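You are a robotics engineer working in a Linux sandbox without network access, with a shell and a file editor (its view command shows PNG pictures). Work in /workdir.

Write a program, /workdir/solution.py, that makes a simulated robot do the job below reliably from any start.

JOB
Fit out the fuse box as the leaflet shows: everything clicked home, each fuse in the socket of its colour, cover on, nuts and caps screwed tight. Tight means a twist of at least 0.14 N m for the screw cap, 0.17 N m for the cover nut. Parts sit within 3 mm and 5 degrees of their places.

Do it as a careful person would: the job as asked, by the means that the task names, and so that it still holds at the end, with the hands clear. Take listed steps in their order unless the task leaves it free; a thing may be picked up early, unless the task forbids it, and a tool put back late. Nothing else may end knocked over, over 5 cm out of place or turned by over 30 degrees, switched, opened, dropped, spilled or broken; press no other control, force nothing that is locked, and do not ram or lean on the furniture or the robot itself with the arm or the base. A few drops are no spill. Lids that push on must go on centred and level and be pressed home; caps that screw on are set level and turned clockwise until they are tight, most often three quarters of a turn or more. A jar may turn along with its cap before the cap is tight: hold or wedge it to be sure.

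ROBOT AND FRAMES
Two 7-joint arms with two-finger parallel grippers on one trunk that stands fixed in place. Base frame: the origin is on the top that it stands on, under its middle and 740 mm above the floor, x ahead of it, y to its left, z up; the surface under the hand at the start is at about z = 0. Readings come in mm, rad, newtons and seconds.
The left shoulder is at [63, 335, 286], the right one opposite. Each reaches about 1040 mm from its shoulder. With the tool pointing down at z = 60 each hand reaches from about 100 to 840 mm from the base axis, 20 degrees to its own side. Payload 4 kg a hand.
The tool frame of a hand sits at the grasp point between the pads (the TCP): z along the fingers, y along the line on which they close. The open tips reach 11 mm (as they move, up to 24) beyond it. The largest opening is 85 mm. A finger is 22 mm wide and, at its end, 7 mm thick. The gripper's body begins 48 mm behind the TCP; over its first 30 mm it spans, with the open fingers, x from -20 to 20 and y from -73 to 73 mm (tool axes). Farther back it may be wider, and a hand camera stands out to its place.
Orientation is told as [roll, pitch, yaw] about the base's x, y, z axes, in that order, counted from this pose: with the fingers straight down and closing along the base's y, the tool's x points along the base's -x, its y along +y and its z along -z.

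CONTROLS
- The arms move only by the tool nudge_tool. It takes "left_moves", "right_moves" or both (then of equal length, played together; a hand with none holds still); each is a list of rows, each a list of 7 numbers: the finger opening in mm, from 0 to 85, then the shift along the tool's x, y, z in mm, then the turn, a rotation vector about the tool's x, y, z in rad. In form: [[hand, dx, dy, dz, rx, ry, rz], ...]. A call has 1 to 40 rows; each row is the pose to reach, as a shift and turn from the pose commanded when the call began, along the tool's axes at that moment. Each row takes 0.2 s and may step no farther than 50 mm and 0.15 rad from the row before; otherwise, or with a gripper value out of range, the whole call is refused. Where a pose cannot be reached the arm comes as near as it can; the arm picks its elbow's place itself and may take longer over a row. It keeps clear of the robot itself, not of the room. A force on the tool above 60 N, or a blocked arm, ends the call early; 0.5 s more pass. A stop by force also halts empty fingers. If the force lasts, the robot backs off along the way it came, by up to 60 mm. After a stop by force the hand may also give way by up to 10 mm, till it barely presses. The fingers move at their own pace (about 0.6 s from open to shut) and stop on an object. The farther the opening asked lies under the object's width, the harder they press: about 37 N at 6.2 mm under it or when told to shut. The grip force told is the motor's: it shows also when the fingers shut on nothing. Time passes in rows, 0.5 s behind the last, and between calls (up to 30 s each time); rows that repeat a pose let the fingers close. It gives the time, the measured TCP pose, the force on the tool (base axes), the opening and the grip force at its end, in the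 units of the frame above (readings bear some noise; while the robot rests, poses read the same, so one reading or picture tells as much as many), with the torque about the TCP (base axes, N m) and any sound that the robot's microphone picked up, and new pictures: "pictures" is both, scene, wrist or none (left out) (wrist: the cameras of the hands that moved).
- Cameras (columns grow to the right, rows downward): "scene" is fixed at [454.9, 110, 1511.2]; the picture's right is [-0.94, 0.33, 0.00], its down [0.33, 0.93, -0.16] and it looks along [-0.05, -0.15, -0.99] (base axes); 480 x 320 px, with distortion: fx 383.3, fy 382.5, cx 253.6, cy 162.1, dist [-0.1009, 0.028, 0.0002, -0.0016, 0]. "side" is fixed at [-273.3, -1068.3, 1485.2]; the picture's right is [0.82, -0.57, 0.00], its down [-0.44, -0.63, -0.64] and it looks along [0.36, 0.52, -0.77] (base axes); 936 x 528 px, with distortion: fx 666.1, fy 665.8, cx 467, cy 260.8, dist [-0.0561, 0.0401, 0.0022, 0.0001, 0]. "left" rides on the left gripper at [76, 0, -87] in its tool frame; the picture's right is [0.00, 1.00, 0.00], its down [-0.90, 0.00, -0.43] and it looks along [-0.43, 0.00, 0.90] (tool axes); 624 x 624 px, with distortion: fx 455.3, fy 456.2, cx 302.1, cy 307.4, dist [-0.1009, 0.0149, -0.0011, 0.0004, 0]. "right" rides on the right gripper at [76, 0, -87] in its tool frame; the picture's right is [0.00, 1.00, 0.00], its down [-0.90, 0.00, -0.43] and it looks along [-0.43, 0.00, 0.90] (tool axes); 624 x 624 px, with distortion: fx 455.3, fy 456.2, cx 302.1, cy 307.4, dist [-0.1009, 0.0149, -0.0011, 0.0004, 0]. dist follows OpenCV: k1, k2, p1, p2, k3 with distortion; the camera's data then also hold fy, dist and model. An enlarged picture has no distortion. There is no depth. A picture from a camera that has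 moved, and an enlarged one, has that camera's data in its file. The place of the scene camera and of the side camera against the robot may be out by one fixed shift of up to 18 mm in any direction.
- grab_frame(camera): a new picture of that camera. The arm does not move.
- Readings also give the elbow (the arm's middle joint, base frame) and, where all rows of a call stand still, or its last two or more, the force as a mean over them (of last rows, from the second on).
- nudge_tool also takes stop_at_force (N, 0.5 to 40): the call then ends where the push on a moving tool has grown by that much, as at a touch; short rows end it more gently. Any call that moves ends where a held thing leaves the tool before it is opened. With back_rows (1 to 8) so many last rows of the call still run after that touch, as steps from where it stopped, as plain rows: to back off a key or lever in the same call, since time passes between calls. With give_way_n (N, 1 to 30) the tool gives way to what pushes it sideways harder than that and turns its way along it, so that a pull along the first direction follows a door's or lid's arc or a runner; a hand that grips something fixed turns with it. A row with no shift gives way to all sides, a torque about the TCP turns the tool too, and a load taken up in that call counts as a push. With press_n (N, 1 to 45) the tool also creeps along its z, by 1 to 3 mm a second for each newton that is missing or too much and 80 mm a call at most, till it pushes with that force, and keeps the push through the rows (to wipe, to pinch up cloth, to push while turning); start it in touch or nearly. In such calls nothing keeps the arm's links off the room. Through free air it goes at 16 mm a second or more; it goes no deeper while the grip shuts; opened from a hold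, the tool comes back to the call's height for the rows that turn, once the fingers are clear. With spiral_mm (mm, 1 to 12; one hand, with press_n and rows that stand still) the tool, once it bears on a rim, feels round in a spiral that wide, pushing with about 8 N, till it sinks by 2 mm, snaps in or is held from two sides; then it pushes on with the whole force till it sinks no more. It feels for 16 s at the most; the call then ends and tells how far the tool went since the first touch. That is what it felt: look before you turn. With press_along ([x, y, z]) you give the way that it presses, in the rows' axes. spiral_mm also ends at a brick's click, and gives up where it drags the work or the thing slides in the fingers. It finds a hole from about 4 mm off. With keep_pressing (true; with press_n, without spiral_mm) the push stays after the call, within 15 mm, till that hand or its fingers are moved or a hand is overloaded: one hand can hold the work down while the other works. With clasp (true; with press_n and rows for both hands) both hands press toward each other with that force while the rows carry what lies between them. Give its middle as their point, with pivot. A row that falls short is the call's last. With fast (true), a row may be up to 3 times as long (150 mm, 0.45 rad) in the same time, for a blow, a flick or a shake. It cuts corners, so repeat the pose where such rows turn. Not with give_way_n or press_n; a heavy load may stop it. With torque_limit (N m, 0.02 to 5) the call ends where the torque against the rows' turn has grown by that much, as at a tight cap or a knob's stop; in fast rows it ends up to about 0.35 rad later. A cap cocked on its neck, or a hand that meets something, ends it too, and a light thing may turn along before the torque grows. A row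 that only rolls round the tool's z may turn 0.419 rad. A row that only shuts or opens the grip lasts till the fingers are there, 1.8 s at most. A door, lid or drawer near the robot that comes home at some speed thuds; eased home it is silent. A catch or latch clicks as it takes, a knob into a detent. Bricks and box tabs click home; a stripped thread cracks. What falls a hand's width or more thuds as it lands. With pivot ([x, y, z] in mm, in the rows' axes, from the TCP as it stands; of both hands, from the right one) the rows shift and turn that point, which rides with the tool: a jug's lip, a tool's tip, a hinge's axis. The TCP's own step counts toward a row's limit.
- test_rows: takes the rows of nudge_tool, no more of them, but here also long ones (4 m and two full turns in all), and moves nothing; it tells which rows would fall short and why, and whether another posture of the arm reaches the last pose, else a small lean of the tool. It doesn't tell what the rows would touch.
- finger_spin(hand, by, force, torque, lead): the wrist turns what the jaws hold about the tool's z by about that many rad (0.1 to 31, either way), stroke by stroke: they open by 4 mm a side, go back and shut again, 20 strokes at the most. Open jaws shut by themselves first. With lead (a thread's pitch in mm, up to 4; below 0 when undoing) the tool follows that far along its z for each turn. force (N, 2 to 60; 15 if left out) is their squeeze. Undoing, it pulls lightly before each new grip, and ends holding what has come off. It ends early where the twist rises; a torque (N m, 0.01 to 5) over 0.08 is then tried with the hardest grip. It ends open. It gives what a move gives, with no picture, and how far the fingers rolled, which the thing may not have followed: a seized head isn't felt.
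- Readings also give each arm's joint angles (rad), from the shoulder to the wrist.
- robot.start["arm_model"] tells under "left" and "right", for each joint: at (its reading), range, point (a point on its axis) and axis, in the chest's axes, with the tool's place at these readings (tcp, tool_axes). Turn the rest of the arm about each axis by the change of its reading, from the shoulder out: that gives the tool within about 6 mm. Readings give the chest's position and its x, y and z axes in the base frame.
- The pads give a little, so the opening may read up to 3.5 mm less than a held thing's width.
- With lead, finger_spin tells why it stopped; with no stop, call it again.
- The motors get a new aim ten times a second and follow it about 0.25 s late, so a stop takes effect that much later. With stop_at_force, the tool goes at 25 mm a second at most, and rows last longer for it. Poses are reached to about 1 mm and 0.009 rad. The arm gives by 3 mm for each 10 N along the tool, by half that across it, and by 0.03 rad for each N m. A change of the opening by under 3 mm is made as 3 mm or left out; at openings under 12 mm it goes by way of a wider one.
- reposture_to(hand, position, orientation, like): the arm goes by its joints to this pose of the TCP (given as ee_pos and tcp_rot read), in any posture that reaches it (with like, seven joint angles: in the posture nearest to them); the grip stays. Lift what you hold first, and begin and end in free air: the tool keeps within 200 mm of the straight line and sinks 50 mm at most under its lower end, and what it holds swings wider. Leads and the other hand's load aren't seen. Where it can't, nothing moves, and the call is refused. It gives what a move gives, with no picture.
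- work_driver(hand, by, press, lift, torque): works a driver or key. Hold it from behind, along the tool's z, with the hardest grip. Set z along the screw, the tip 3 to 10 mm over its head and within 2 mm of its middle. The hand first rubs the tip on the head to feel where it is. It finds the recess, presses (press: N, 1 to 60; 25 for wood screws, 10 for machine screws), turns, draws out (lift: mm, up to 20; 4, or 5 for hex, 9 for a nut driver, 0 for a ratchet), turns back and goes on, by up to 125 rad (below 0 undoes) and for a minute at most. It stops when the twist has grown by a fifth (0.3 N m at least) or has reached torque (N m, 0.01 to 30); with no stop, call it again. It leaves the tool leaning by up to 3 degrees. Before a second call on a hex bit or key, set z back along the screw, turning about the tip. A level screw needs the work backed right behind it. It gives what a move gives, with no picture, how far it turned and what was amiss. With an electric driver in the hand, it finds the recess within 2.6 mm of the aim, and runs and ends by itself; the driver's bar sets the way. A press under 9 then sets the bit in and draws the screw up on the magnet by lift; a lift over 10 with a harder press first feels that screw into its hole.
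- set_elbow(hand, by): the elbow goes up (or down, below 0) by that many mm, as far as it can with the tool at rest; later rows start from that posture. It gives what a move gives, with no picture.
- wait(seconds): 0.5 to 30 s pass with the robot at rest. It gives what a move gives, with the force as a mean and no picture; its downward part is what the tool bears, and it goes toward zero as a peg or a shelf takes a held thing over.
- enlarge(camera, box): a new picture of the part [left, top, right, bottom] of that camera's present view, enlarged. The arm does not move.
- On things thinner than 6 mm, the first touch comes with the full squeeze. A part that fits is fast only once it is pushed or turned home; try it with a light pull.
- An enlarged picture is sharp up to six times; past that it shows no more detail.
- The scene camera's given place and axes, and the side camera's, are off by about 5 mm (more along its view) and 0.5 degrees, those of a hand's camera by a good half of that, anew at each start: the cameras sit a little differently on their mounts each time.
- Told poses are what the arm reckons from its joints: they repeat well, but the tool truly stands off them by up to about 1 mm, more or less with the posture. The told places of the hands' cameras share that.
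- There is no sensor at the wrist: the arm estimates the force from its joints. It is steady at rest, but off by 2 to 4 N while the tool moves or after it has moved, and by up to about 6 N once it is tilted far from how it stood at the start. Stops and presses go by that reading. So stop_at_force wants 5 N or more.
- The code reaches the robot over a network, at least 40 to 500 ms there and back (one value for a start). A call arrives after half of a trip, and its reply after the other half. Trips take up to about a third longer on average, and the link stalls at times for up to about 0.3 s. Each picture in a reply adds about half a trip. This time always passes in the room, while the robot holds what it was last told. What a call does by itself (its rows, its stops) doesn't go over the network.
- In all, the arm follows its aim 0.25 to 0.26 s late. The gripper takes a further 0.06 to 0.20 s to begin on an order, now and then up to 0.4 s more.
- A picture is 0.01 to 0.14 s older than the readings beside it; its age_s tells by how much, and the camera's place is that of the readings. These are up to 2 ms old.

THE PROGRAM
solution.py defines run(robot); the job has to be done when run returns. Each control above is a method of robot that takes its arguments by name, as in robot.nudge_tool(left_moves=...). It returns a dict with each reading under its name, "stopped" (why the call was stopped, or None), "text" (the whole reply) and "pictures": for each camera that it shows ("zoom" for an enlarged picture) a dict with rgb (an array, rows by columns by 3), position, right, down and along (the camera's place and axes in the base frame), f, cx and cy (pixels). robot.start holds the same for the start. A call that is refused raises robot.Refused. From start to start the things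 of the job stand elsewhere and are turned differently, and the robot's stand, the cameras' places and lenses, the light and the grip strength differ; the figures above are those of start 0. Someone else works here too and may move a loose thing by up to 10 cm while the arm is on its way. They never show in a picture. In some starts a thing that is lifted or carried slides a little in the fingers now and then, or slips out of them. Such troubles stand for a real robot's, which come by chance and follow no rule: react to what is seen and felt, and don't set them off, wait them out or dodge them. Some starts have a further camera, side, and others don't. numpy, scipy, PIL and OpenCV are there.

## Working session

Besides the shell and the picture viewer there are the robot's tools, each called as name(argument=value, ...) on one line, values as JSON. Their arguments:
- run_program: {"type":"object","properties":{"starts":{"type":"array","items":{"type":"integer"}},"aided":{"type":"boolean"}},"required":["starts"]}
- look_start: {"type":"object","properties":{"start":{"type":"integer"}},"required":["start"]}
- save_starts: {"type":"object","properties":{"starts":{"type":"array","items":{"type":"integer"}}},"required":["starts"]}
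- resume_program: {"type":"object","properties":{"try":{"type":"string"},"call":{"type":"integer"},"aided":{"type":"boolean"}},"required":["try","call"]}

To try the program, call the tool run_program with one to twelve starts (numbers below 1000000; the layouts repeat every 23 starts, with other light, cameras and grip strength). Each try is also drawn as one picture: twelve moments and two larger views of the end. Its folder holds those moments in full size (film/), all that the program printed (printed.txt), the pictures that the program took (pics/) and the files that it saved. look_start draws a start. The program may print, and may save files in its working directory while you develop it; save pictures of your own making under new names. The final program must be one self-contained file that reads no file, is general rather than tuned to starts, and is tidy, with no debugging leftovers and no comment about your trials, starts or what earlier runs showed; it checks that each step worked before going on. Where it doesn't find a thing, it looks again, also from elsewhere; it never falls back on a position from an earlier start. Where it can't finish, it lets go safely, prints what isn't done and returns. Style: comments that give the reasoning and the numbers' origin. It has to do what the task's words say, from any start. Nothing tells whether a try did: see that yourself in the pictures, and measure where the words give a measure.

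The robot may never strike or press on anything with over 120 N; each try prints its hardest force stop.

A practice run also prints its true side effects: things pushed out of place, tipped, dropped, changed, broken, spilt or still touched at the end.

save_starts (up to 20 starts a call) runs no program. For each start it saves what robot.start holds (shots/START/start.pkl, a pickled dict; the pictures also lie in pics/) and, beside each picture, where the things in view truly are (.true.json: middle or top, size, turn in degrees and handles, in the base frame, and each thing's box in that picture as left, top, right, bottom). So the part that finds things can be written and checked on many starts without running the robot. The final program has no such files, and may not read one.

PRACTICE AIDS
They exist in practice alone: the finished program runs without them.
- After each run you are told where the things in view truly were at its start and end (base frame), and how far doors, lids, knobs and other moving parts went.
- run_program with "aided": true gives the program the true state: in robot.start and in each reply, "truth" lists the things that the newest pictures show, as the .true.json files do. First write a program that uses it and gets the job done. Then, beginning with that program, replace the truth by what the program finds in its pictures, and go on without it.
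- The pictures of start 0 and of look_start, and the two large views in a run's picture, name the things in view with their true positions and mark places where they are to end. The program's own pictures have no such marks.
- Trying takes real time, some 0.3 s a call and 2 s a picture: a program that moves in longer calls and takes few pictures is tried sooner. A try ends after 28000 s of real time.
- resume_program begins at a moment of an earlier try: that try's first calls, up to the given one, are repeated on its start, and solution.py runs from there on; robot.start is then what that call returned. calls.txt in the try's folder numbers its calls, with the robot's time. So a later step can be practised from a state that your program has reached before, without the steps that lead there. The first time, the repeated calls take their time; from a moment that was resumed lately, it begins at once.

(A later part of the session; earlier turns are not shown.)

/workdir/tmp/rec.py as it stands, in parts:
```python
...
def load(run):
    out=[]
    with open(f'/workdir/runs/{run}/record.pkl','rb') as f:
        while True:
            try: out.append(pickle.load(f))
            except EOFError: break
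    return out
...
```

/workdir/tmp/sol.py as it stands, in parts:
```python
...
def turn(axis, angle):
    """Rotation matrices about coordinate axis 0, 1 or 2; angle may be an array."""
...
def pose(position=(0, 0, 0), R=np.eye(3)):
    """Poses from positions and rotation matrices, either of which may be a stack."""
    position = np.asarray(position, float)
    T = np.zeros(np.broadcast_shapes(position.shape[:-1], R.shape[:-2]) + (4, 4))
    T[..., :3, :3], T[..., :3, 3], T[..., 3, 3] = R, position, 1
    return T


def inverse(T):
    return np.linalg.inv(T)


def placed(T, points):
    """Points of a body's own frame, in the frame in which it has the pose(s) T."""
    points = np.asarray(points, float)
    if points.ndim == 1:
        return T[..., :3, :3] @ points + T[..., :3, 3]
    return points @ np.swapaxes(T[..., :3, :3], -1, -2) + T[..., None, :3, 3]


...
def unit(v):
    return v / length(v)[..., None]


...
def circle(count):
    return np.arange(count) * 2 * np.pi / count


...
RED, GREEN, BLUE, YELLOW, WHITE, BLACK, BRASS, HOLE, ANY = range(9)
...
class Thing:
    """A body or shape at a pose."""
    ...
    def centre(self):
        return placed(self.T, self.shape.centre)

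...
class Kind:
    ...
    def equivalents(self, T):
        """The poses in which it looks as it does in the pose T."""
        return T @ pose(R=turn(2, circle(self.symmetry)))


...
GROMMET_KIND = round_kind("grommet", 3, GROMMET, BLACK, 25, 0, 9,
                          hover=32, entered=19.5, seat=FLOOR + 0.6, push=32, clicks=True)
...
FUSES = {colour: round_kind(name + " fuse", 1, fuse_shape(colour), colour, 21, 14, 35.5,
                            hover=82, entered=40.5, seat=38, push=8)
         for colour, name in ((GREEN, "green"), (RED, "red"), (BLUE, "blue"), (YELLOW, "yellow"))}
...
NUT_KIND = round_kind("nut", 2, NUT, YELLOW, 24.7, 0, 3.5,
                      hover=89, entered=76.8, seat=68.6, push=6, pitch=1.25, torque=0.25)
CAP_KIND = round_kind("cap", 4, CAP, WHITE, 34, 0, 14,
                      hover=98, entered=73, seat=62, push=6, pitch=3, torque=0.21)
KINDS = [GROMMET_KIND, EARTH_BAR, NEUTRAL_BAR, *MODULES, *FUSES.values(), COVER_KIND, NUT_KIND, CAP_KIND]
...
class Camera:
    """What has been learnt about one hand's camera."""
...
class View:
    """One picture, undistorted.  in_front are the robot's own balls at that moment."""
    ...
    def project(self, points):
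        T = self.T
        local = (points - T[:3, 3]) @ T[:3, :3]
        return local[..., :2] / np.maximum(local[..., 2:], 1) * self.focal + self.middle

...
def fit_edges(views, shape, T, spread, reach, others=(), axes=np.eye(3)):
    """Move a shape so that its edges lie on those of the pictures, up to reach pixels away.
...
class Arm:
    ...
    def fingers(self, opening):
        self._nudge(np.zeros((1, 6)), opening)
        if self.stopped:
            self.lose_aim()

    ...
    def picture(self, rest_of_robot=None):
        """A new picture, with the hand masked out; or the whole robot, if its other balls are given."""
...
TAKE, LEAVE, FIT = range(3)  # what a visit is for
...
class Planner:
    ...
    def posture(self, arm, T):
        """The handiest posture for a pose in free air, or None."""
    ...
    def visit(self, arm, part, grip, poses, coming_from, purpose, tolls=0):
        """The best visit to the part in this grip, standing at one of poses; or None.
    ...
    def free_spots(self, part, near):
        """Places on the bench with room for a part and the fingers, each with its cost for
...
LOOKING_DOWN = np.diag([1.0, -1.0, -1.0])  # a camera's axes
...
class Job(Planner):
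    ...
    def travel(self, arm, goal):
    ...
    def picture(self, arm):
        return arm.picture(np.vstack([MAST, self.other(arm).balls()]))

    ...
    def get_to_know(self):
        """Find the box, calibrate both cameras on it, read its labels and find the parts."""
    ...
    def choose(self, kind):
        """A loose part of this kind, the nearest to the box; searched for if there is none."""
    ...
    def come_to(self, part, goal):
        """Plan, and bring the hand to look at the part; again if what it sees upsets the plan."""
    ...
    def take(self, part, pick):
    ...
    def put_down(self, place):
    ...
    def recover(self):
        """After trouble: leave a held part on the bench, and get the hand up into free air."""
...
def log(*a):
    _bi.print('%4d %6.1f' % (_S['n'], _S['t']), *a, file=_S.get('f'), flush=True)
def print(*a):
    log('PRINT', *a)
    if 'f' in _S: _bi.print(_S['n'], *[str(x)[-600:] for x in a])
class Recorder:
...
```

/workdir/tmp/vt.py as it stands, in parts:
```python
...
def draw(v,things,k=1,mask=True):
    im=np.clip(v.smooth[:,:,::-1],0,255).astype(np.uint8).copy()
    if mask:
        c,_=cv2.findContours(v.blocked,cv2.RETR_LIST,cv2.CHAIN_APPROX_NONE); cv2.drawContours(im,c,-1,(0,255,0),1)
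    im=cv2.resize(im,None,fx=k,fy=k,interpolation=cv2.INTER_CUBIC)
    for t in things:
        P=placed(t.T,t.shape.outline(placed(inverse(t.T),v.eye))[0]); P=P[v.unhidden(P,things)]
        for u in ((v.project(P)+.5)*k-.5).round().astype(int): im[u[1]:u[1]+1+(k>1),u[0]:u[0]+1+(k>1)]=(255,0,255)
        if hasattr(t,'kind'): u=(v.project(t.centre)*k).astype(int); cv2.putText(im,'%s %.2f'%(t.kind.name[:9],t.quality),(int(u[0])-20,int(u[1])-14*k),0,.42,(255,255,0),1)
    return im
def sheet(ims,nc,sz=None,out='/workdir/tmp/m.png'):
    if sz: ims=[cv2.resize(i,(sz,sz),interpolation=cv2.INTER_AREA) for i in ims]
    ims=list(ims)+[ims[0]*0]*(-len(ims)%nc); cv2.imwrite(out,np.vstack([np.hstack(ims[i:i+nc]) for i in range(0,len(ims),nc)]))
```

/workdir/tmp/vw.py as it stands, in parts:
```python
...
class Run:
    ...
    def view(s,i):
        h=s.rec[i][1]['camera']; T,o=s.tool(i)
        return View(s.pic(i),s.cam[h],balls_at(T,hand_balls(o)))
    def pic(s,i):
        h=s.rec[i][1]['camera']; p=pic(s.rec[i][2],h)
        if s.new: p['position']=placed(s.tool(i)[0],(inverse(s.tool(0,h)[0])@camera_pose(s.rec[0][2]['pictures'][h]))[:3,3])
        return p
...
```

View /workdir/tmp/m.png

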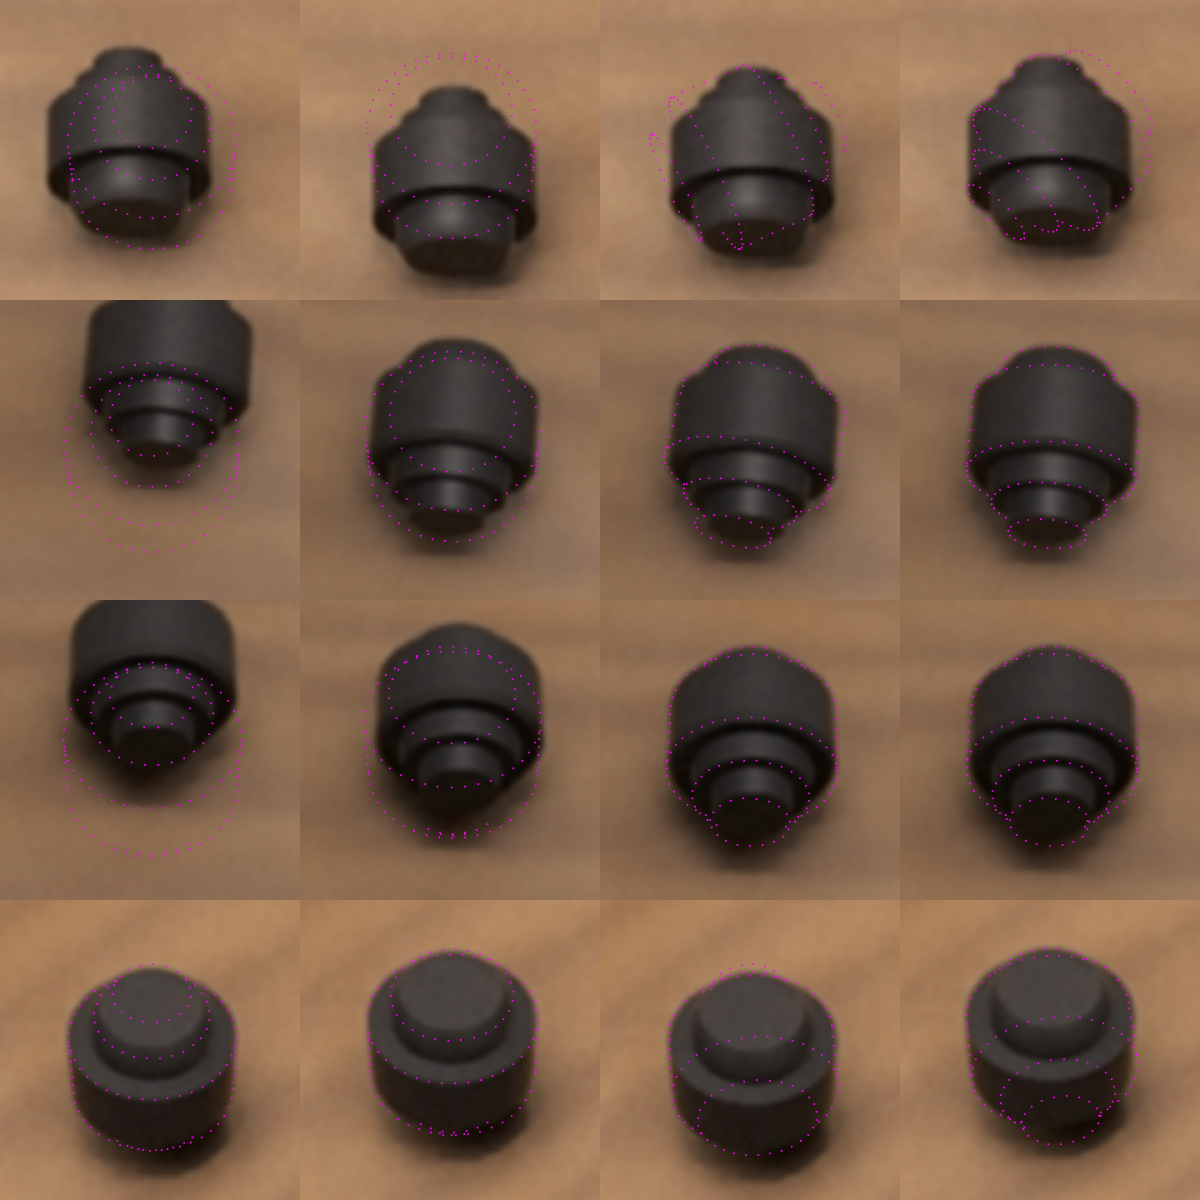

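```bash
cd /workdir; cat tmp/sol.py > solution.py; cat >> solution.py <<'EOF'

def run(robot):
    job = Job(Recorder(robot)); job.get_to_know()
    which = {1: [GROMMET_KIND, NUT_KIND], 0: [CAP_KIND, FUSES[RED]]}[int(job.box[1, 3] > 40)]
    def views(part, name):
        arm = job.in_use; n = 0
        for tilt, az in [(0, 0), (0.7, 0), (0.7, 1.57), (0.7, 3.14), (0.7, 4.71), (0.7, 0.8), (0.7, 2.4), (0.7, 3.9), (0.7, 5.5)]:
            if n == 4: break
            for roll in ((0, 1.57, 3.14, 4.71) if tilt == 0 else (0, 3.14)):
                R = turn(2, az) @ turn(0, tilt) @ turn(2, roll) @ LOOKING_DOWN
                T = pose(part.centre - 250 * R[:, 2], R) @ turn4(0.2) @ inverse(arm.camera_pose)
                q = job.posture(arm, T)
                if q is None: continue
                try: job.travel(arm, q)
                except Trouble: continue
                arm.fingers(85); v = arm.picture(); log("VIEW", name, part.centre.round(1).tolist()); n += 1
                u = v.project(part.centre); h = 70
                job.robot.enlarge(camera=arm.hand, box=[int(u[0] - h), int(u[1] - h), int(u[0] + h), int(u[1] + h)])
                break
    def turn4(a): return pose(R=turn(0, -a))
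    for kind in which:
        part = job.choose(kind)
        for ri in (0, 1, 2):
          try:
            if ri:
                def plan(part, goal):
                    best = None
                    spots = job.free_spots(part, part.centre)[:5]
                    for arm in job.arms:
                        for grip in kind.grips:
                            pick = job.visit(arm, part, grip, kind.equivalents(part.T), arm.q, TAKE)
                            if not pick: continue
                            for spot, toll in spots:
                                place = job.visit(arm, part, grip, pose(spot, turn(2, circle(12))) @ kind.rests[ri], pick.q_laden, LEAVE)
                                if place:
                                    c = pick.cost + place.cost + 3 * toll + 12 * (arm is not job.in_use)
                                    if best is None or c < best[0]: best = c, pick, place
                    return best and (best[1], best[2], False)
                job.plan = plan
                if ri == 2: job.look_closely = lambda arm, part: None
                pick, place, _ = job.come_to(part, None); job.take(part, pick); job.put_down(place)
                job.__dict__.pop("look_closely", None)
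            log("POSE", kind.name, ri, part.T.round(4).tolist())
            views(part, "%s %d" % (kind.name, ri))
          except Exception as e:
            print(kind, ri, _tb.format_exc()); job.recover()
EOF
```

```text
(no output)
```

run_program(starts=[13,3])

```text
start 13: the program ran to its end; ended at 402 s after 164 calls; force stops 0; side effects: none; picture: runs/021_start13/film.png
truly, at the start (base frame, mm): bottle fuse middle [211.0, -188.0, 25.0], turned 57.0 degrees; bottle fuse middle [540.0, -444.0, 25.0], turned -40.0 degrees; bottle fuse middle [169.0, -172.0, 25.0], turned 79.0 degrees; bottle fuse middle [265.0, -239.0, 25.0], turned 140.0 degrees; fuse box cover middle [470.0, 364.0, 35.0], turned -1.0 degrees; screw cap middle [175.0, -92.0, 17.0], turned -153.0 degrees; screw cap middle [517.0, -275.0, 17.0], turned -89.0 degrees; screw cap middle [510.0, -494.0, 17.0], turned -6.0 degrees; screw cap middle [157.0, -326.0, 17.0], turned -104.0 degrees; main switch middle [340.0, -345.0, 18.0], turned -53.0 degrees; earth-leakage breaker middle [337.0, -246.0, 18.0], turned 91.0 degrees; staircase timer middle [333.0, -496.0, 18.0], turned 99.0 degrees; bell transformer middle [602.0, -267.0, 18.0], turned 146.0 degrees; neutral bar middle [535.0, -361.0, 7.0], turned 45.0 degrees; earth bar middle [435.0, -485.0, 7.0], turned -131.0 degrees; cable grommet middle [220.0, 455.0, 13.0], turned -100.0 degrees
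truly, at the end (base frame, mm): bottle fuse middle [211.0, -188.0, 25.0], turned 57.0 degrees; bottle fuse middle [339.0, -678.0, 11.0], turned -60.0 degrees; bottle fuse middle [169.0, -172.0, 25.0], turned 79.0 degrees; bottle fuse middle [265.0, -239.0, 25.0], turned 140.0 degrees; fuse box cover middle [470.0, 364.0, 35.0], turned -1.0 degrees; screw cap middle [99.0, 120.0, 17.0], turned -132.0 degrees; screw cap middle [517.0, -275.0, 17.0], turned -89.0 degrees; screw cap middle [510.0, -494.0, 17.0], turned -6.0 degrees; screw cap middle [157.0, -326.0, 17.0], turned -104.0 degrees; main switch middle [340.0, -345.0, 18.0], turned -53.0 degrees; earth-leakage breaker middle [337.0, -246.0, 18.0], turned 91.0 degrees; staircase timer middle [333.0, -496.0, 18.0], turned 99.0 degrees; bell transformer middle [602.0, -267.0, 18.0], turned 146.0 degrees; neutral bar middle [535.0, -361.0, 7.0], turned 45.0 degrees; earth bar middle [435.0, -485.0, 7.0], turned -131.0 degrees; cable grommet middle [220.0, 455.0, 13.0], turned -100.0 degrees
164 red fuse 2 Traceback (most recent call last):
  File "solution.py", line 1947, in run
    pick, place, _ = job.come_to(part, None); job.take(part, pick); job.put_down(place)
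                     ~~~~~~~~~~~^^^^^^^^^^^^
  File "solution.py", line 1645, in come_to
    raise Trouble(f"the {part.kind} can't be gripped where it is")
<run_path>.Trouble: the red fuse can't be gripped where it is

start 3: the program ran to its end; ended at 377 s after 186 calls; force stops 0; side effects: none; picture: runs/021_start3/film.png
truly, at the start (base frame, mm): bottle fuse middle [629.0, -226.0, 25.0], turned -33.0 degrees; bottle fuse middle [533.0, -223.0, 25.0], turned 78.0 degrees; bottle fuse middle [279.0, -244.0, 25.0], turned -42.0 degrees; bottle fuse middle [215.0, -10.0, 25.0], turned -14.0 degrees; fuse box cover middle [462.0, 406.0, 35.0], turned -178.0 degrees; screw cap middle [386.0, -127.0, 17.0], turned 94.0 degrees; screw cap middle [364.0, -201.0, 17.0], turned 12.0 degrees; screw cap middle [280.0, -441.0, 17.0], turned 32.0 degrees; screw cap middle [610.0, -430.0, 17.0], turned -76.0 degrees; main switch middle [181.0, -260.0, 18.0], turned -129.0 degrees; earth-leakage breaker middle [303.0, -135.0, 38.0], turned -73.0 degrees; staircase timer middle [365.0, -321.0, 18.0], turned -95.0 degrees; bell transformer middle [99.0, -137.0, 18.0], turned -19.0 degrees; neutral bar middle [426.0, -428.0, 7.0], turned -137.0 degrees; earth bar middle [528.0, -305.0, 7.0], turned 163.0 degrees; cable grommet middle [267.0, 245.0, 13.0], turned -110.0 degrees
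truly, at the end (base frame, mm): bottle fuse middle [629.0, -226.0, 25.0], turned -33.0 degrees; bottle fuse middle [533.0, -223.0, 25.0], turned 78.0 degrees; bottle fuse middle [279.0, -244.0, 25.0], turned -42.0 degrees; bottle fuse middle [215.0, -10.0, 25.0], turned -14.0 degrees; fuse box cover middle [462.0, 406.0, 35.0], turned -178.0 degrees; screw cap middle [386.0, -127.0, 17.0], turned 94.0 degrees; screw cap middle [364.0, -201.0, 17.0], turned 12.0 degrees; screw cap middle [280.0, -441.0, 17.0], turned 32.0 degrees; screw cap middle [610.0, -430.0, 17.0], turned -76.0 degrees; main switch middle [181.0, -260.0, 18.0], turned -129.0 degrees; earth-leakage breaker middle [303.0, -135.0, 38.0], turned -73.0 degrees; staircase timer middle [365.0, -321.0, 18.0], turned -95.0 degrees; bell transformer middle [99.0, -137.0, 18.0], turned -19.0 degrees; neutral bar middle [426.0, -428.0, 7.0], turned -137.0 degrees; earth bar middle [528.0, -305.0, 7.0], turned 163.0 degrees; cable grommet middle [60.0, 120.0, 13.0], turned -126.0 degrees
184 nut 2 Traceback (most recent call last):
  File "solution.py", line 1947, in run
    pick, place, _ = job.come_to(part, None); job.take(part, pick); job.put_down(place)
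                                              ~~~~~~~~^^^^^^^^^^^^
  File "solution.py", line 1670, in take
    raise Trouble(f"the {part.kind} has been moved")
<run_path>.Trouble: the nut has been moved
```

```bash
cd /workdir; grep -h "VIEW\|PRINT\|plan\|look" runs/021_start*/log.txt | cut -c1-150
```

```text
  40  147.0 VIEW cap 0 [176.4, -90.2, 17.0]
  45  160.7 VIEW cap 0 [176.4, -90.2, 17.0]
  49  165.8 VIEW cap 0 [176.4, -90.2, 17.0]
  53  170.8 VIEW cap 0 [176.4, -90.2, 17.0]
  54  170.8   plan right [ 83. 120.  17.] lean 30 60 opening 50.0 cost 6.7 16.5
  57  177.1    close look (array([-1.3, -0.5, -0. ]), 'up 1.0 quality 0.52')
  59  179.3    last look [-0.2 -0.4 -0. ] 0.000 support 0.56 colour 0.28
  72  211.9 VIEW cap 1 [100.0, 120.0, 17.0]
  77  222.9 VIEW cap 1 [100.0, 120.0, 17.0]
  81  229.7 VIEW cap 1 [100.0, 120.0, 17.0]
  85  234.3 VIEW cap 1 [100.0, 120.0, 17.0]
  86  234.3   plan left [100. 120.  34.] lean 60 30 opening 50.0 cost 22.1 14.2
  95  262.8    last look [ 1.4  0.6 -0.1] 0.001 support 0.81 colour 0.83
 113  301.9 VIEW cap 2 [100.0, 120.0, 17.0]
 119  316.4 VIEW cap 2 [100.0, 120.0, 17.0]
 123  321.3 VIEW cap 2 [100.0, 120.0, 17.0]
 127  327.2 VIEW cap 2 [100.0, 120.0, 17.0]
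 128  327.2   plan right [ 318. -692.   10.] lean 30 60 opening 37.0 cost 7.7 14.8
 134  343.0    close look (array([ 0.6,  0.3, -0. ]), 'up 1.0 quality 0.83')
 136  345.1    last look [-0.1  1.2  0.1] 0.000 support 0.71 colour 0.97
 149  370.9 VIEW red fuse 1 [340.0, -680.0, 10.4]
 154  384.3 VIEW red fuse 1 [340.0, -680.0, 10.4]
 158  390.0 VIEW red fuse 1 [340.0, -680.0, 10.4]
 163  400.9 VIEW red fuse 1 [340.0, -680.0, 10.4]
 164  400.9 PRINT red fuse 2 Traceback (most recent call last):
  37  128.2 VIEW grommet 0 [267.4, 244.0, 13.0]
  42  141.2 VIEW grommet 0 [267.4, 244.0, 13.0]
  46  144.9 VIEW grommet 0 [267.4, 244.0, 13.0]
  50  148.4 VIEW grommet 0 [267.4, 244.0, 13.0]
  51  148.4   plan left [ 47. 120.  12.] lean 30 60 opening 41.0 cost 8.1 20.5
  54  154.3    close look (array([-0.3,  1.2, -0. ]), 'up 1.0 quality 0.85')
  56  155.7    last look [ 0.  -0.4 -0.1] 0.000 support 0.66 colour 0.74
  69  178.9 VIEW grommet 1 [60.0, 120.0, 12.5]
  74  188.3 VIEW grommet 1 [60.0, 120.0, 12.5]
  80  199.1 VIEW grommet 1 [60.0, 120.0, 12.5]
  86  206.4 VIEW grommet 1 [60.0, 120.0, 12.5]
  87  206.4   plan left [ 60. 120.  26.] lean 45 45 opening 41.0 cost 14.8 19.6
  94  227.0    last look [ 0.8  0.1 -0. ] 0.005 support 0.60 colour 0.88
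 114  266.9 VIEW grommet 2 [60.0, 120.0, 13.0]
 118  275.1 VIEW grommet 2 [60.0, 120.0, 13.0]
 123  282.3 VIEW grommet 2 [60.0, 120.0, 13.0]
 128  288.3 VIEW grommet 2 [60.0, 120.0, 13.0]
 132  296.9 VIEW nut 0 [165.1, 147.6, 6.3]
 136  307.0 VIEW nut 0 [165.1, 147.6, 6.3]
 140  310.6 VIEW nut 0 [165.1, 147.6, 6.3]
 144  313.3 VIEW nut 0 [165.1, 147.6, 6.3]
 145  313.3   plan left [175. 157.  12.] lean 30 60 opening 40.7 cost 6.0 20.9
 148  316.8    close look (array([-2.5,  1. ,  0. ]), 'up 1.0 quality 0.77')
 150  318.4    last look [-0.8  0.9  0. ] 0.000 support 0.65 colour 1.00
 164  343.1 VIEW nut 1 [180.0, 160.0, 12.4]
 168  352.1 VIEW nut 1 [180.0, 160.0, 12.4]
 172  355.7 VIEW nut 1 [180.0, 160.0, 12.4]
 176  358.4 VIEW nut 1 [180.0, 160.0, 12.4]
 177  358.4   plan right [180. 160.  13.] lean 30 60 opening 40.7 cost 18.0 20.5
 184  373.1    last look [3.9 2.2 0.2] 0.001 support 0.67 colour 0.99
 184  373.1 PRINT nut 2 Traceback (most recent call last):
```

```bash
cd /workdir/tmp; cat > zv.py <<'EOF'
from vw import *
import ast
def zoomview(R,i):
    """view for the enlarge call after grab_frame i"""
    h=R.rec[i][1]['camera']; p=pic(R.rec[i+1][2],'zoom'); p['position']=R.pic(i)['position']; p.setdefault('fy',p['f']); p['dist']=[0.]*5
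    cam=Camera(); cam.mount=R.cam[h].mount; cam.wood_tints=list(R.cam[h].wood_tints)*3
    v=View(p,cam,np.zeros((0,4))); return v
def sets(run):
    R=Run(run); out={}
    for m in re.finditer(r'POSE (.*?) (\d) (\[\[.*\]\])',R.text): out[m[1],int(m[2])]=dict(T=np.array(ast.literal_eval(m[3])),calls=[],R=R)
    for m in re.finditer(r'(\d+) +[\d.]+ VIEW (.*?) (\d) ',R.text): out[m[2],int(m[3])]['calls'].append(int(m[1]))
    return {k:v for k,v in out.items() if v['calls']}
K={k.name:k for k in KINDS}
if __name__=='__main__':
    S={**sets('021_start13'),**sets('021_start3')}; ims=[]
    for key,s in S.items():
        if not any(a in key[0] for a in sys.argv[1:]): continue
        vs=[s['R'].view(i) for i in s['calls']]; sh=K[key[0]].shape
        T,sup=fit_edges(vs,sh,s['T'],np.array([5,5,2,.1,.1,.3]),12); print(key,sup,placed(T,sh.centre),T[:3,2])
        for i in s['calls']:
            z=zoomview(s['R'],i); 
            ims.append(cv2.resize(draw(z,[Thing(sh,T)],1,False)[100:-100,100:-100],(330,330),interpolation=cv2.INTER_AREA))
    print(z.size,z.focal); sheet(ims,4)
EOF
python zv.py cap fuse
```

```text
('cap', 0) 0.7160751565762005 [175.42 -91.64  16.97] [-0.01  0.01  1.  ]
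('cap', 1) 0.6581395348837209 [101.46 120.78  16.97] [ 1.   -0.02  0.03]
('cap', 2) 0.8169761273209549 [ 99.67 119.98  16.73] [ 0.02  0.01 -1.  ]
('red fuse', 1) 0.7154471544715447 [ 339.1  -677.62   10.07] [ 0.87  0.5  -0.  ]
[624 624] [1991.1 1991.1]
```

View /workdir/tmp/m.png

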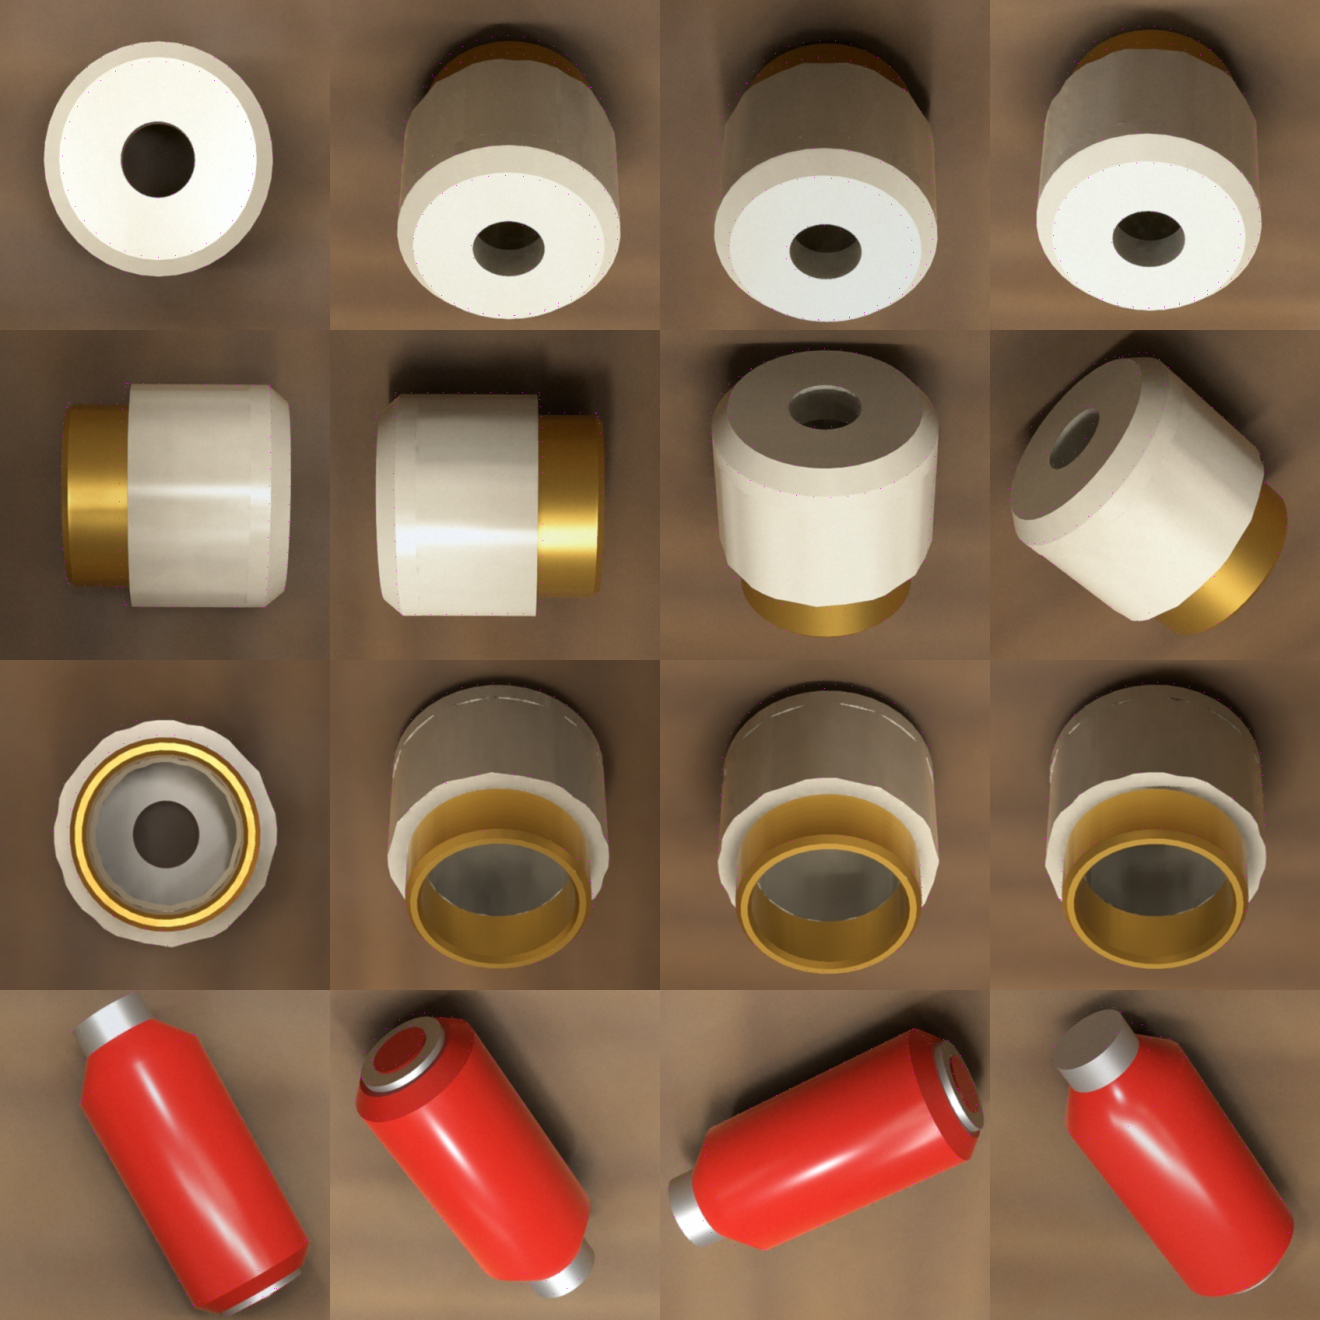

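```bash
cd /workdir/tmp; sed -i 's/im\[u\[1\]:u\[1\]+1+(k>1),u\[0\]:u\[0\]+1+(k>1)\]=(255,0,255)/im[max(u[1],0):u[1]+1+(k>1 or v.focal[0]>900)*(1+(v.focal[0]>900)),max(u[0],0):u[0]+1+(k>1 or v.focal[0]>900)*(1+(v.focal[0]>900))]=(255,0,255)/' vt.py; sed -i 's/\[100:-100,100:-100\],(330,330)/[150:-150,150:-150],(260,260)/' zv.py; python zv.py grommet nut
```

```text
('grommet', 0) 0.7180851063829787 [267.1  244.99  13.32] [-0.01 -0.    1.  ]
('grommet', 1) 0.6526610644257703 [ 61.24 120.2   12.66] [ 1.    0.01 -0.01]
('grommet', 2) 0.7712609970674487 [ 60.23 119.97  12.28] [-0. -0. -1.]
('nut', 0) 0.5830618892508144 [163.14 147.53   7.39] [-0.01  0.01  1.  ]
('nut', 1) 0.662020905923345 [182.5  161.47  12.18] [0.85 0.53 0.01]
[624 624] [2000.1 2000.1]
```

View /workdir/tmp/m.png

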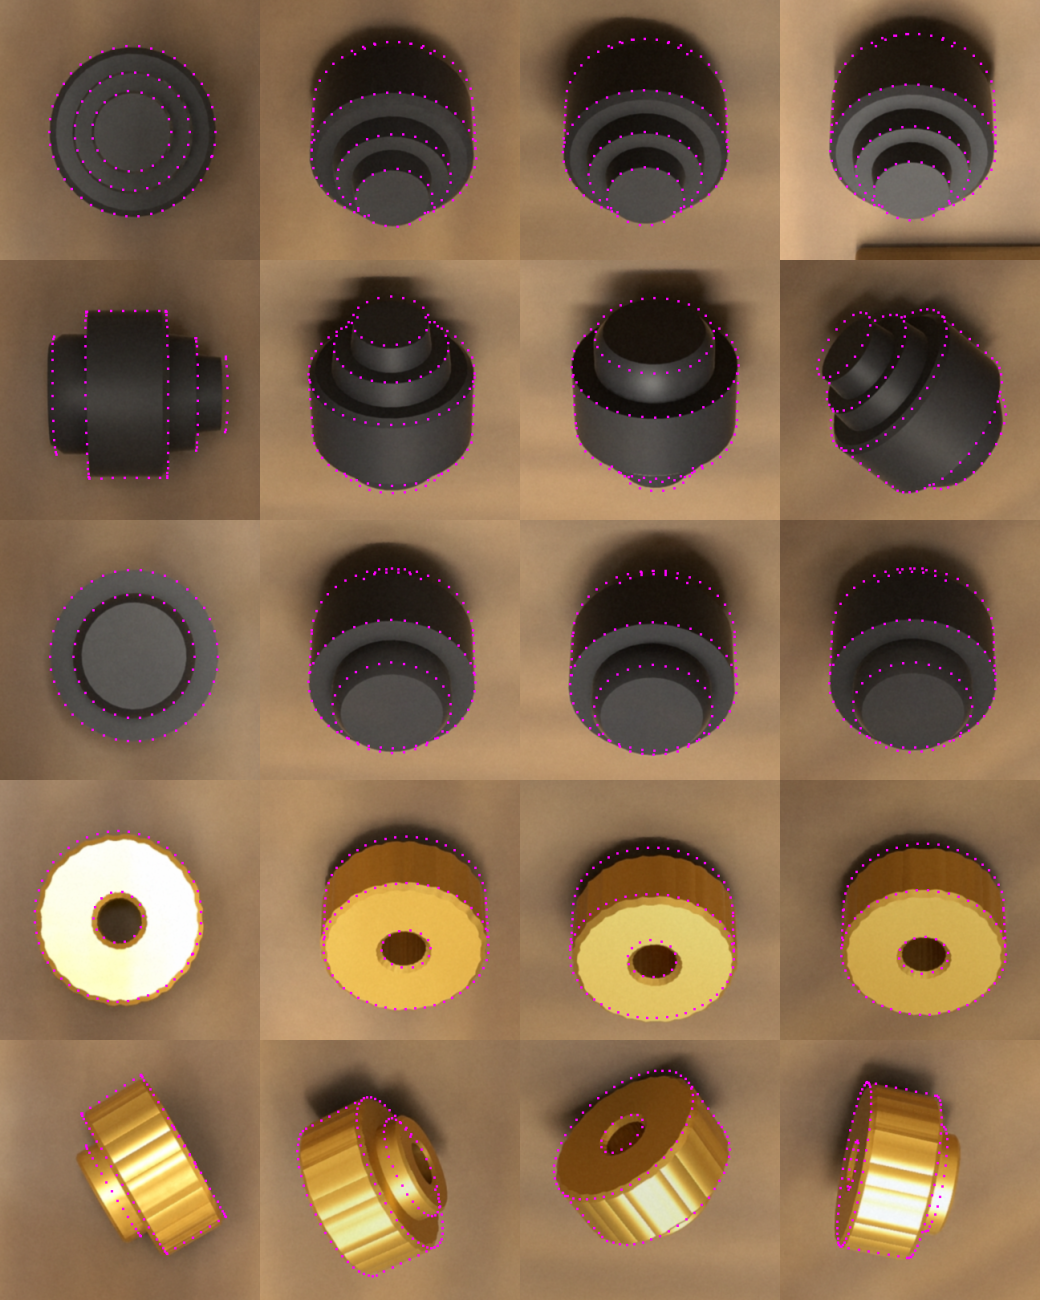

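```bash
cd /workdir/tmp; cat > t29.py <<'EOF'
from zv import *
S={**sets('021_start13'),**sets('021_start3')}; ims=[]
for key,s in S.items():
    if key[1]!=1: continue
    vs=[s['R'].view(i) for i in s['calls']]; sh=K[key[0]].shape
    T,sup=fit_edges(vs,sh,s['T'],np.array([5,5,2,.1,.1,.3]),12)
    z=zoomview(s['R'],s['calls'][0]); c=placed(T,sh.centre); ax=T[:3,2]; u=unit(np.cross(ax,z.eye-c)); k=12
    print(key,'view angle to axis',np.degrees(np.arccos(unit(z.eye-c)@ax)))
    H=sh.high[2]; a=np.arange(-4,H+4,1/k); b=np.arange(-19,19,1/k)
    P=T[:3,3]+a[None,:,None]*ax+b[:,None,None]*u
    im=cv2.remap(z.smooth,z.project(P).astype(np.float32),None,cv2.INTER_LINEAR); im=(255*(np.clip(im,0,255)/255)**(0.55 if 'grom' in key[0] else 1))[:,:,::-1].astype(np.uint8).copy()
    for x in range(0,int(H)+3):
        for y in range(-18,19):
            X,Y=int((x+4)*k),int((y+19)*k); r=1 if x%5 or y%5 else 2
            im[Y-r+1:Y+r,X-r+1:X+r]=(255,255,0)
    ims.append(im)
cv2.imwrite('m.png',np.vstack([np.pad(np.hstack(r),((0,0),(0,1250-sum(i.shape[1] for i in r)),(0,0))) for r in (ims[:2],ims[2:])]))
EOF
python t29.py
```

```text
('cap', 1) view angle to axis 88.02702226486805
('red fuse', 1) view angle to axis 88.333460358592
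('grommet', 1) view angle to axis 90.17763170332157
('nut', 1) view angle to axis 89.60423342755868
```

View /workdir/tmp/m.png

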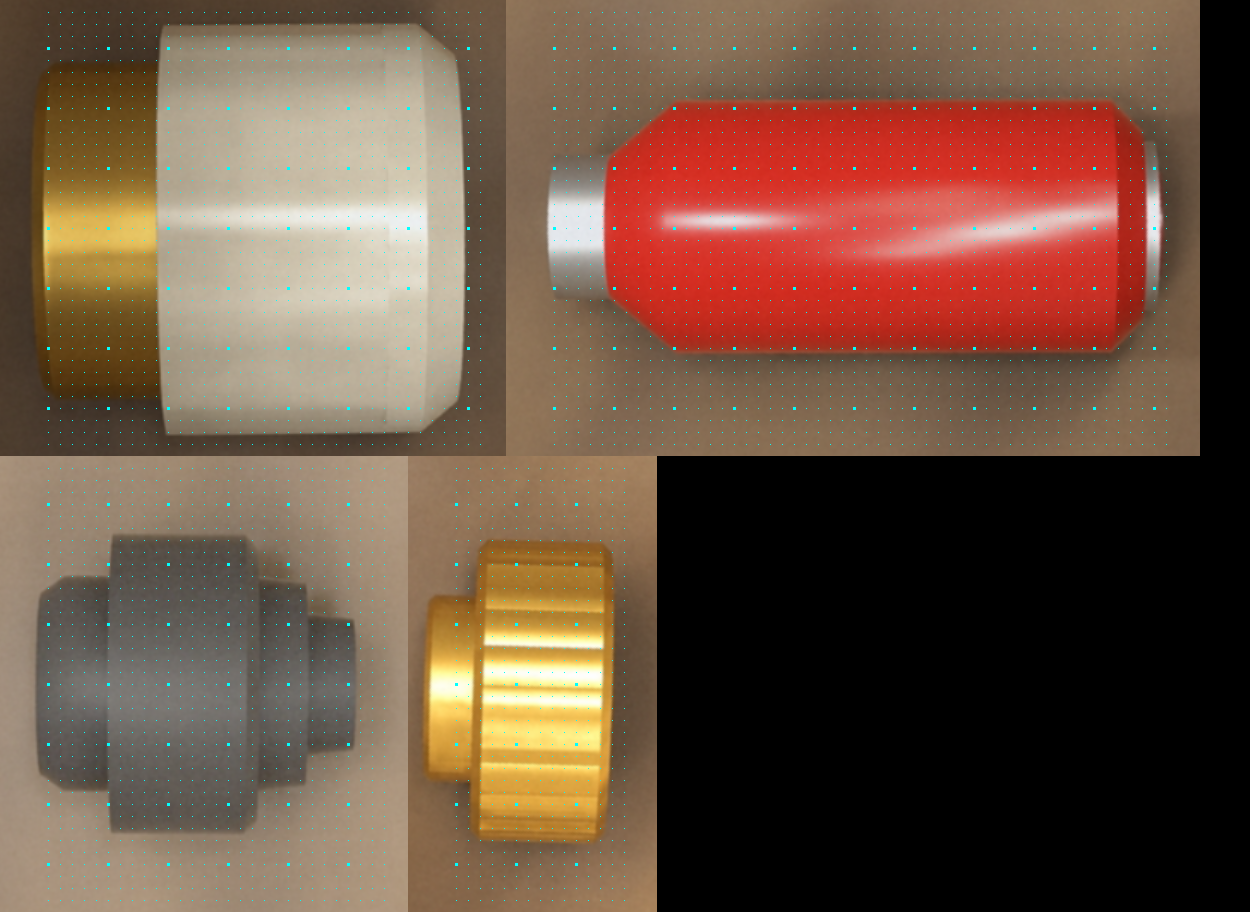

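```bash
cd /workdir; python - <<'EOF'
import json,glob
seen={}
for f in glob.glob('shots/*/pics/*.true.json')+glob.glob('shots/*/*.true.json'):
    d=json.load(open(f)); d=d if isinstance(d,list) else d.get('things',d)
    for t in d:
        seen.setdefault(t.get('name'),set()).add(str((t.get('size'),(t.get('middle') or [0,0,0])[2])))
for k,v in seen.items(): print(k,list(v)[:4])
EOF
cd tmp; python rec.py 020_start13 316 321; python rec.py 020_start13 425 431; python rec.py 020_start8 184 192
```

```text
bottle fuse ['([21.0, 21.0, 50.0], 0)']
fuse box cover ['([261.0, 211.0, 70.0], 0)']
screw cap ['([34.0, 34.0, 34.0], 0)']
main switch ['([36.0, 82.0, 76.0], 0)']
earth-leakage breaker ['([36.0, 82.0, 76.0], 0)']
staircase timer ['([36.0, 82.0, 73.0], 0)']
bell transformer ['([36.0, 82.0, 67.0], 0)']
neutral bar ['([14.0, 64.0, 27.0], 0)']
earth bar ['([14.0, 64.0, 27.0], 0)']
cable grommet ['([25.0, 25.0, 26.0], 0)']
316 nudge right {'right_moves': '5 rows last [0.0, -0.21, 0.11, 13.78, 0.0, -0.0, -0.0]', 'stop_at_force': 6} 
      t 778.9 pos [326.0, -5.7, 99.3] rot [-0.007, 0.012, -1.574] F [-1.0, 1.8, 4.6] open 44.8 38.3 | stopped in row 4 (right hand): the force on the tool changed by as much as was asked; the commanded pose now lies on the row's line, as far along as the tool got None
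317 nudge right {'right_moves': '5 rows last [0.0, 0.0, 0.0, 0.0, 0.0, 0.0, 0.0]', 'press_n': 28, 'spiral_mm': 3} 
      t 796.3 pos [325.3, -6.3, 99.0] rot [0.0, 0.024, -1.578] F [1.5, -0.9, 6.0] open 44.8 39.1 | None None
318 nudge right {'right_moves': '1 rows last [0.0, 0.01, 0.0, -0.5, 0.0, 0.0, -0.0]'} 
      t 797.3 pos [325.0, -6.4, 99.1] rot [0.0, 0.024, -1.578] F [2.2, -0.5, 3.8] open 44.8 38.7 | None None
319 nudge right {'right_moves': '5 rows last [0.0, 0.29, 0.0, -12.0, 0.0, 0.0, -0.0]', 'stop_at_force': 10} 
      t 799.2 pos [323.2, -8.8, 107.3] rot [-0.01, 0.016, -1.576] F [0.1, 1.2, -2.9] open 44.8 38.7 | None None
320 nudge right {'right_moves': '4 rows last [0.0, 1.44, -0.9, -89.98, 0.0, 0.0, -0.0]'} 
      t 800.8 pos [322.9, -9.1, 197.7] rot [-0.01, 0.016, -1.576] F [0.8, 1.1, -0.2] open 44.8 38.6 | None None
321 repos right {'position': [102.36, 120.42, 186.35], 'orientation': [-0.0, 0.01, -0.52]} 
      t 803.5 pos [102.2, 120.2, 186.4] rot [-0.002, 0.011, -0.523] F [0.7, -1.8, -2.3] open 44.8 38.8 | None None
425 nudge left {'left_moves': '6 rows last [0.0, 0.14, 0.07, 34.55, 0.0, 0.0, -0.0]', 'stop_at_force': 6} 
      t 1027.5 pos [442.4, 101.6, 110.7] rot [0.0, 0.002, 0.0] F [-1.3, -0.7, -0.4] open 20.3 38.7 | stopped in row 6 (left hand): the force on the tool changed by as much as was asked; the commanded pose now lies on the row's line, as far along as the tool got None
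426 nudge left {'left_moves': '5 rows last [0.0, 0.0, 0.0, 0.0, 0.0, 0.0, 0.0]', 'press_n': 8, 'spiral_mm': 3} 
      t 1045.6 pos [439.8, 103.4, 100.6] rot [-0.028, -0.03, 0.032] F [3.6, -3.8, 9.0] open 20.3 39.3 | None None
427 nudge left {'left_moves': '1 rows last [0.0, -0.01, -0.01, -4.89, 0.0, -0.0, -0.0]'} 
      t 1046.6 pos [439.6, 103.4, 100.8] rot [-0.028, -0.028, 0.009] F [3.8, -6.9, -0.5] open 20.3 39.2 | None None
428 nudge left {'left_moves': '5 rows last [0.0, -0.34, -0.34, -11.99, -0.0, 0.0, 0.0]', 'stop_at_force': 10} 
      t 1048.5 pos [437.9, 104.9, 112.8] rot [-0.021, -0.024, 0.009] F [2.5, -3.0, -0.8] open 20.3 38.8 | None None
429 nudge left {'left_moves': '1 rows last [0.0, -3.88, -1.89, -28.55, -0.03, 0.03, 0.0]'} 
      t 1049.5 pos [439.4, 105.6, 140.5] rot [0.012, 0.008, 0.009] F [1.4, -0.9, -1.0] open 20.3 38.7 | None None
430 repos left {'position': [398.06, 46.11, 199.12], 'orientation': [0.06, 0.1, 0.15]} 
      t 1051.9 pos [398.1, 46.1, 199.0] rot [0.057, 0.1, 0.147] F [0.5, -0.4, -1.2] open 20.3 38.6 | None None
431 repos left {'position': [62.21, -140.42, 169.49], 'orientation': [-0.0, 0.0, 0.0]} 
      t 1055.2 pos [61.9, -140.5, 169.6] rot [-0.002, -0.002, -0.002] F [1.3, -2.0, -1.9] open 20.3 39.3 | None None
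184 nudge right {'right_moves': '2 rows last [41.0, 0.21, 0.03, 27.88, -0.0, -0.0, -0.0]', 'stop_at_force': 8} 
      t 593.6 pos [112.2, 117.0, 25.9] rot [-0.005, 0.786, -0.265] F [0.5, -0.6, -0.2] open 41.5 0.0 | None None
185 nudge right {'right_moves': '1 rows last [0.0, 0.0, 0.0, 0.0, 0.0, 0.0, 0.0]'} 
      t 595.2 pos [112.4, 116.8, 25.9] rot [-0.007, 0.785, -0.265] F [0.1, -0.6, -0.5] open 25.2 33.7 | None None
186 nudge right {'right_moves': '4 rows last [0.0, 77.58, -0.03, -78.22, 0.0, 0.0, 0.0]'} 
      t 596.8 pos [112.5, 117.4, 136.5] rot [-0.009, 0.784, -0.267] F [-1.1, 0.5, -3.8] open 25.2 33.9 | None None
187 nudge right {'right_moves': '2 rows last [0.0, 35.36, 0.0, -35.36, -0.0, -0.0, -0.0]'} 
      t 601.5 pos [112.5, 116.9, 186.6] rot [-0.007, 0.784, -0.265] F [-0.6, -1.0, -2.8] open 25.2 34.0 | None None
188 nudge right {'right_moves': '2 rows last [0.0, 35.36, 0.0, -35.36, -0.0, -0.0, -0.0]'} 
      t 606.2 pos [112.5, 117.3, 236.6] rot [0.004, 0.784, -0.258] F [-1.5, -0.6, -3.2] open 25.2 33.7 | None None
189 nudge right {'right_moves': '2 rows last [0.0, 35.36, 0.0, -35.36, -0.0, -0.0, -0.0]'} 
      t 610.7 pos [112.6, 117.0, 286.7] rot [0.004, 0.786, -0.26] F [-0.7, -0.3, -2.1] open 25.2 33.4 | None None
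190 nudge right {'right_moves': '2 rows last [0.0, 35.36, 0.0, -35.36, -0.0, -0.0, -0.0]'} 
      t 616.1 pos [113.0, 117.0, 337.0] rot [0.002, 0.786, -0.26] F [-0.4, 0.3, -2.6] open 25.2 33.5 | None None
191 repos right {'position': [112.66, 123.39, 136.11], 'orientation': [-0.0, -0.79, -2.88]} 
      t 632.5 pos [112.5, 123.8, 136.8] rot [0.0, -0.78, -2.885] F [-1.2, -0.8, -1.7] open 25.2 34.5 | None None
192 nudge right {'right_moves': '4 rows last [0.0, 72.12, -0.0, 72.12, -0.0, -0.0, 0.0]'} 
      t 634.0 pos [112.6, 124.2, 35.0] rot [0.002, -0.784, -2.883] F [-1.3, 0.1, -1.8] open 25.2 33.8 | None None
```

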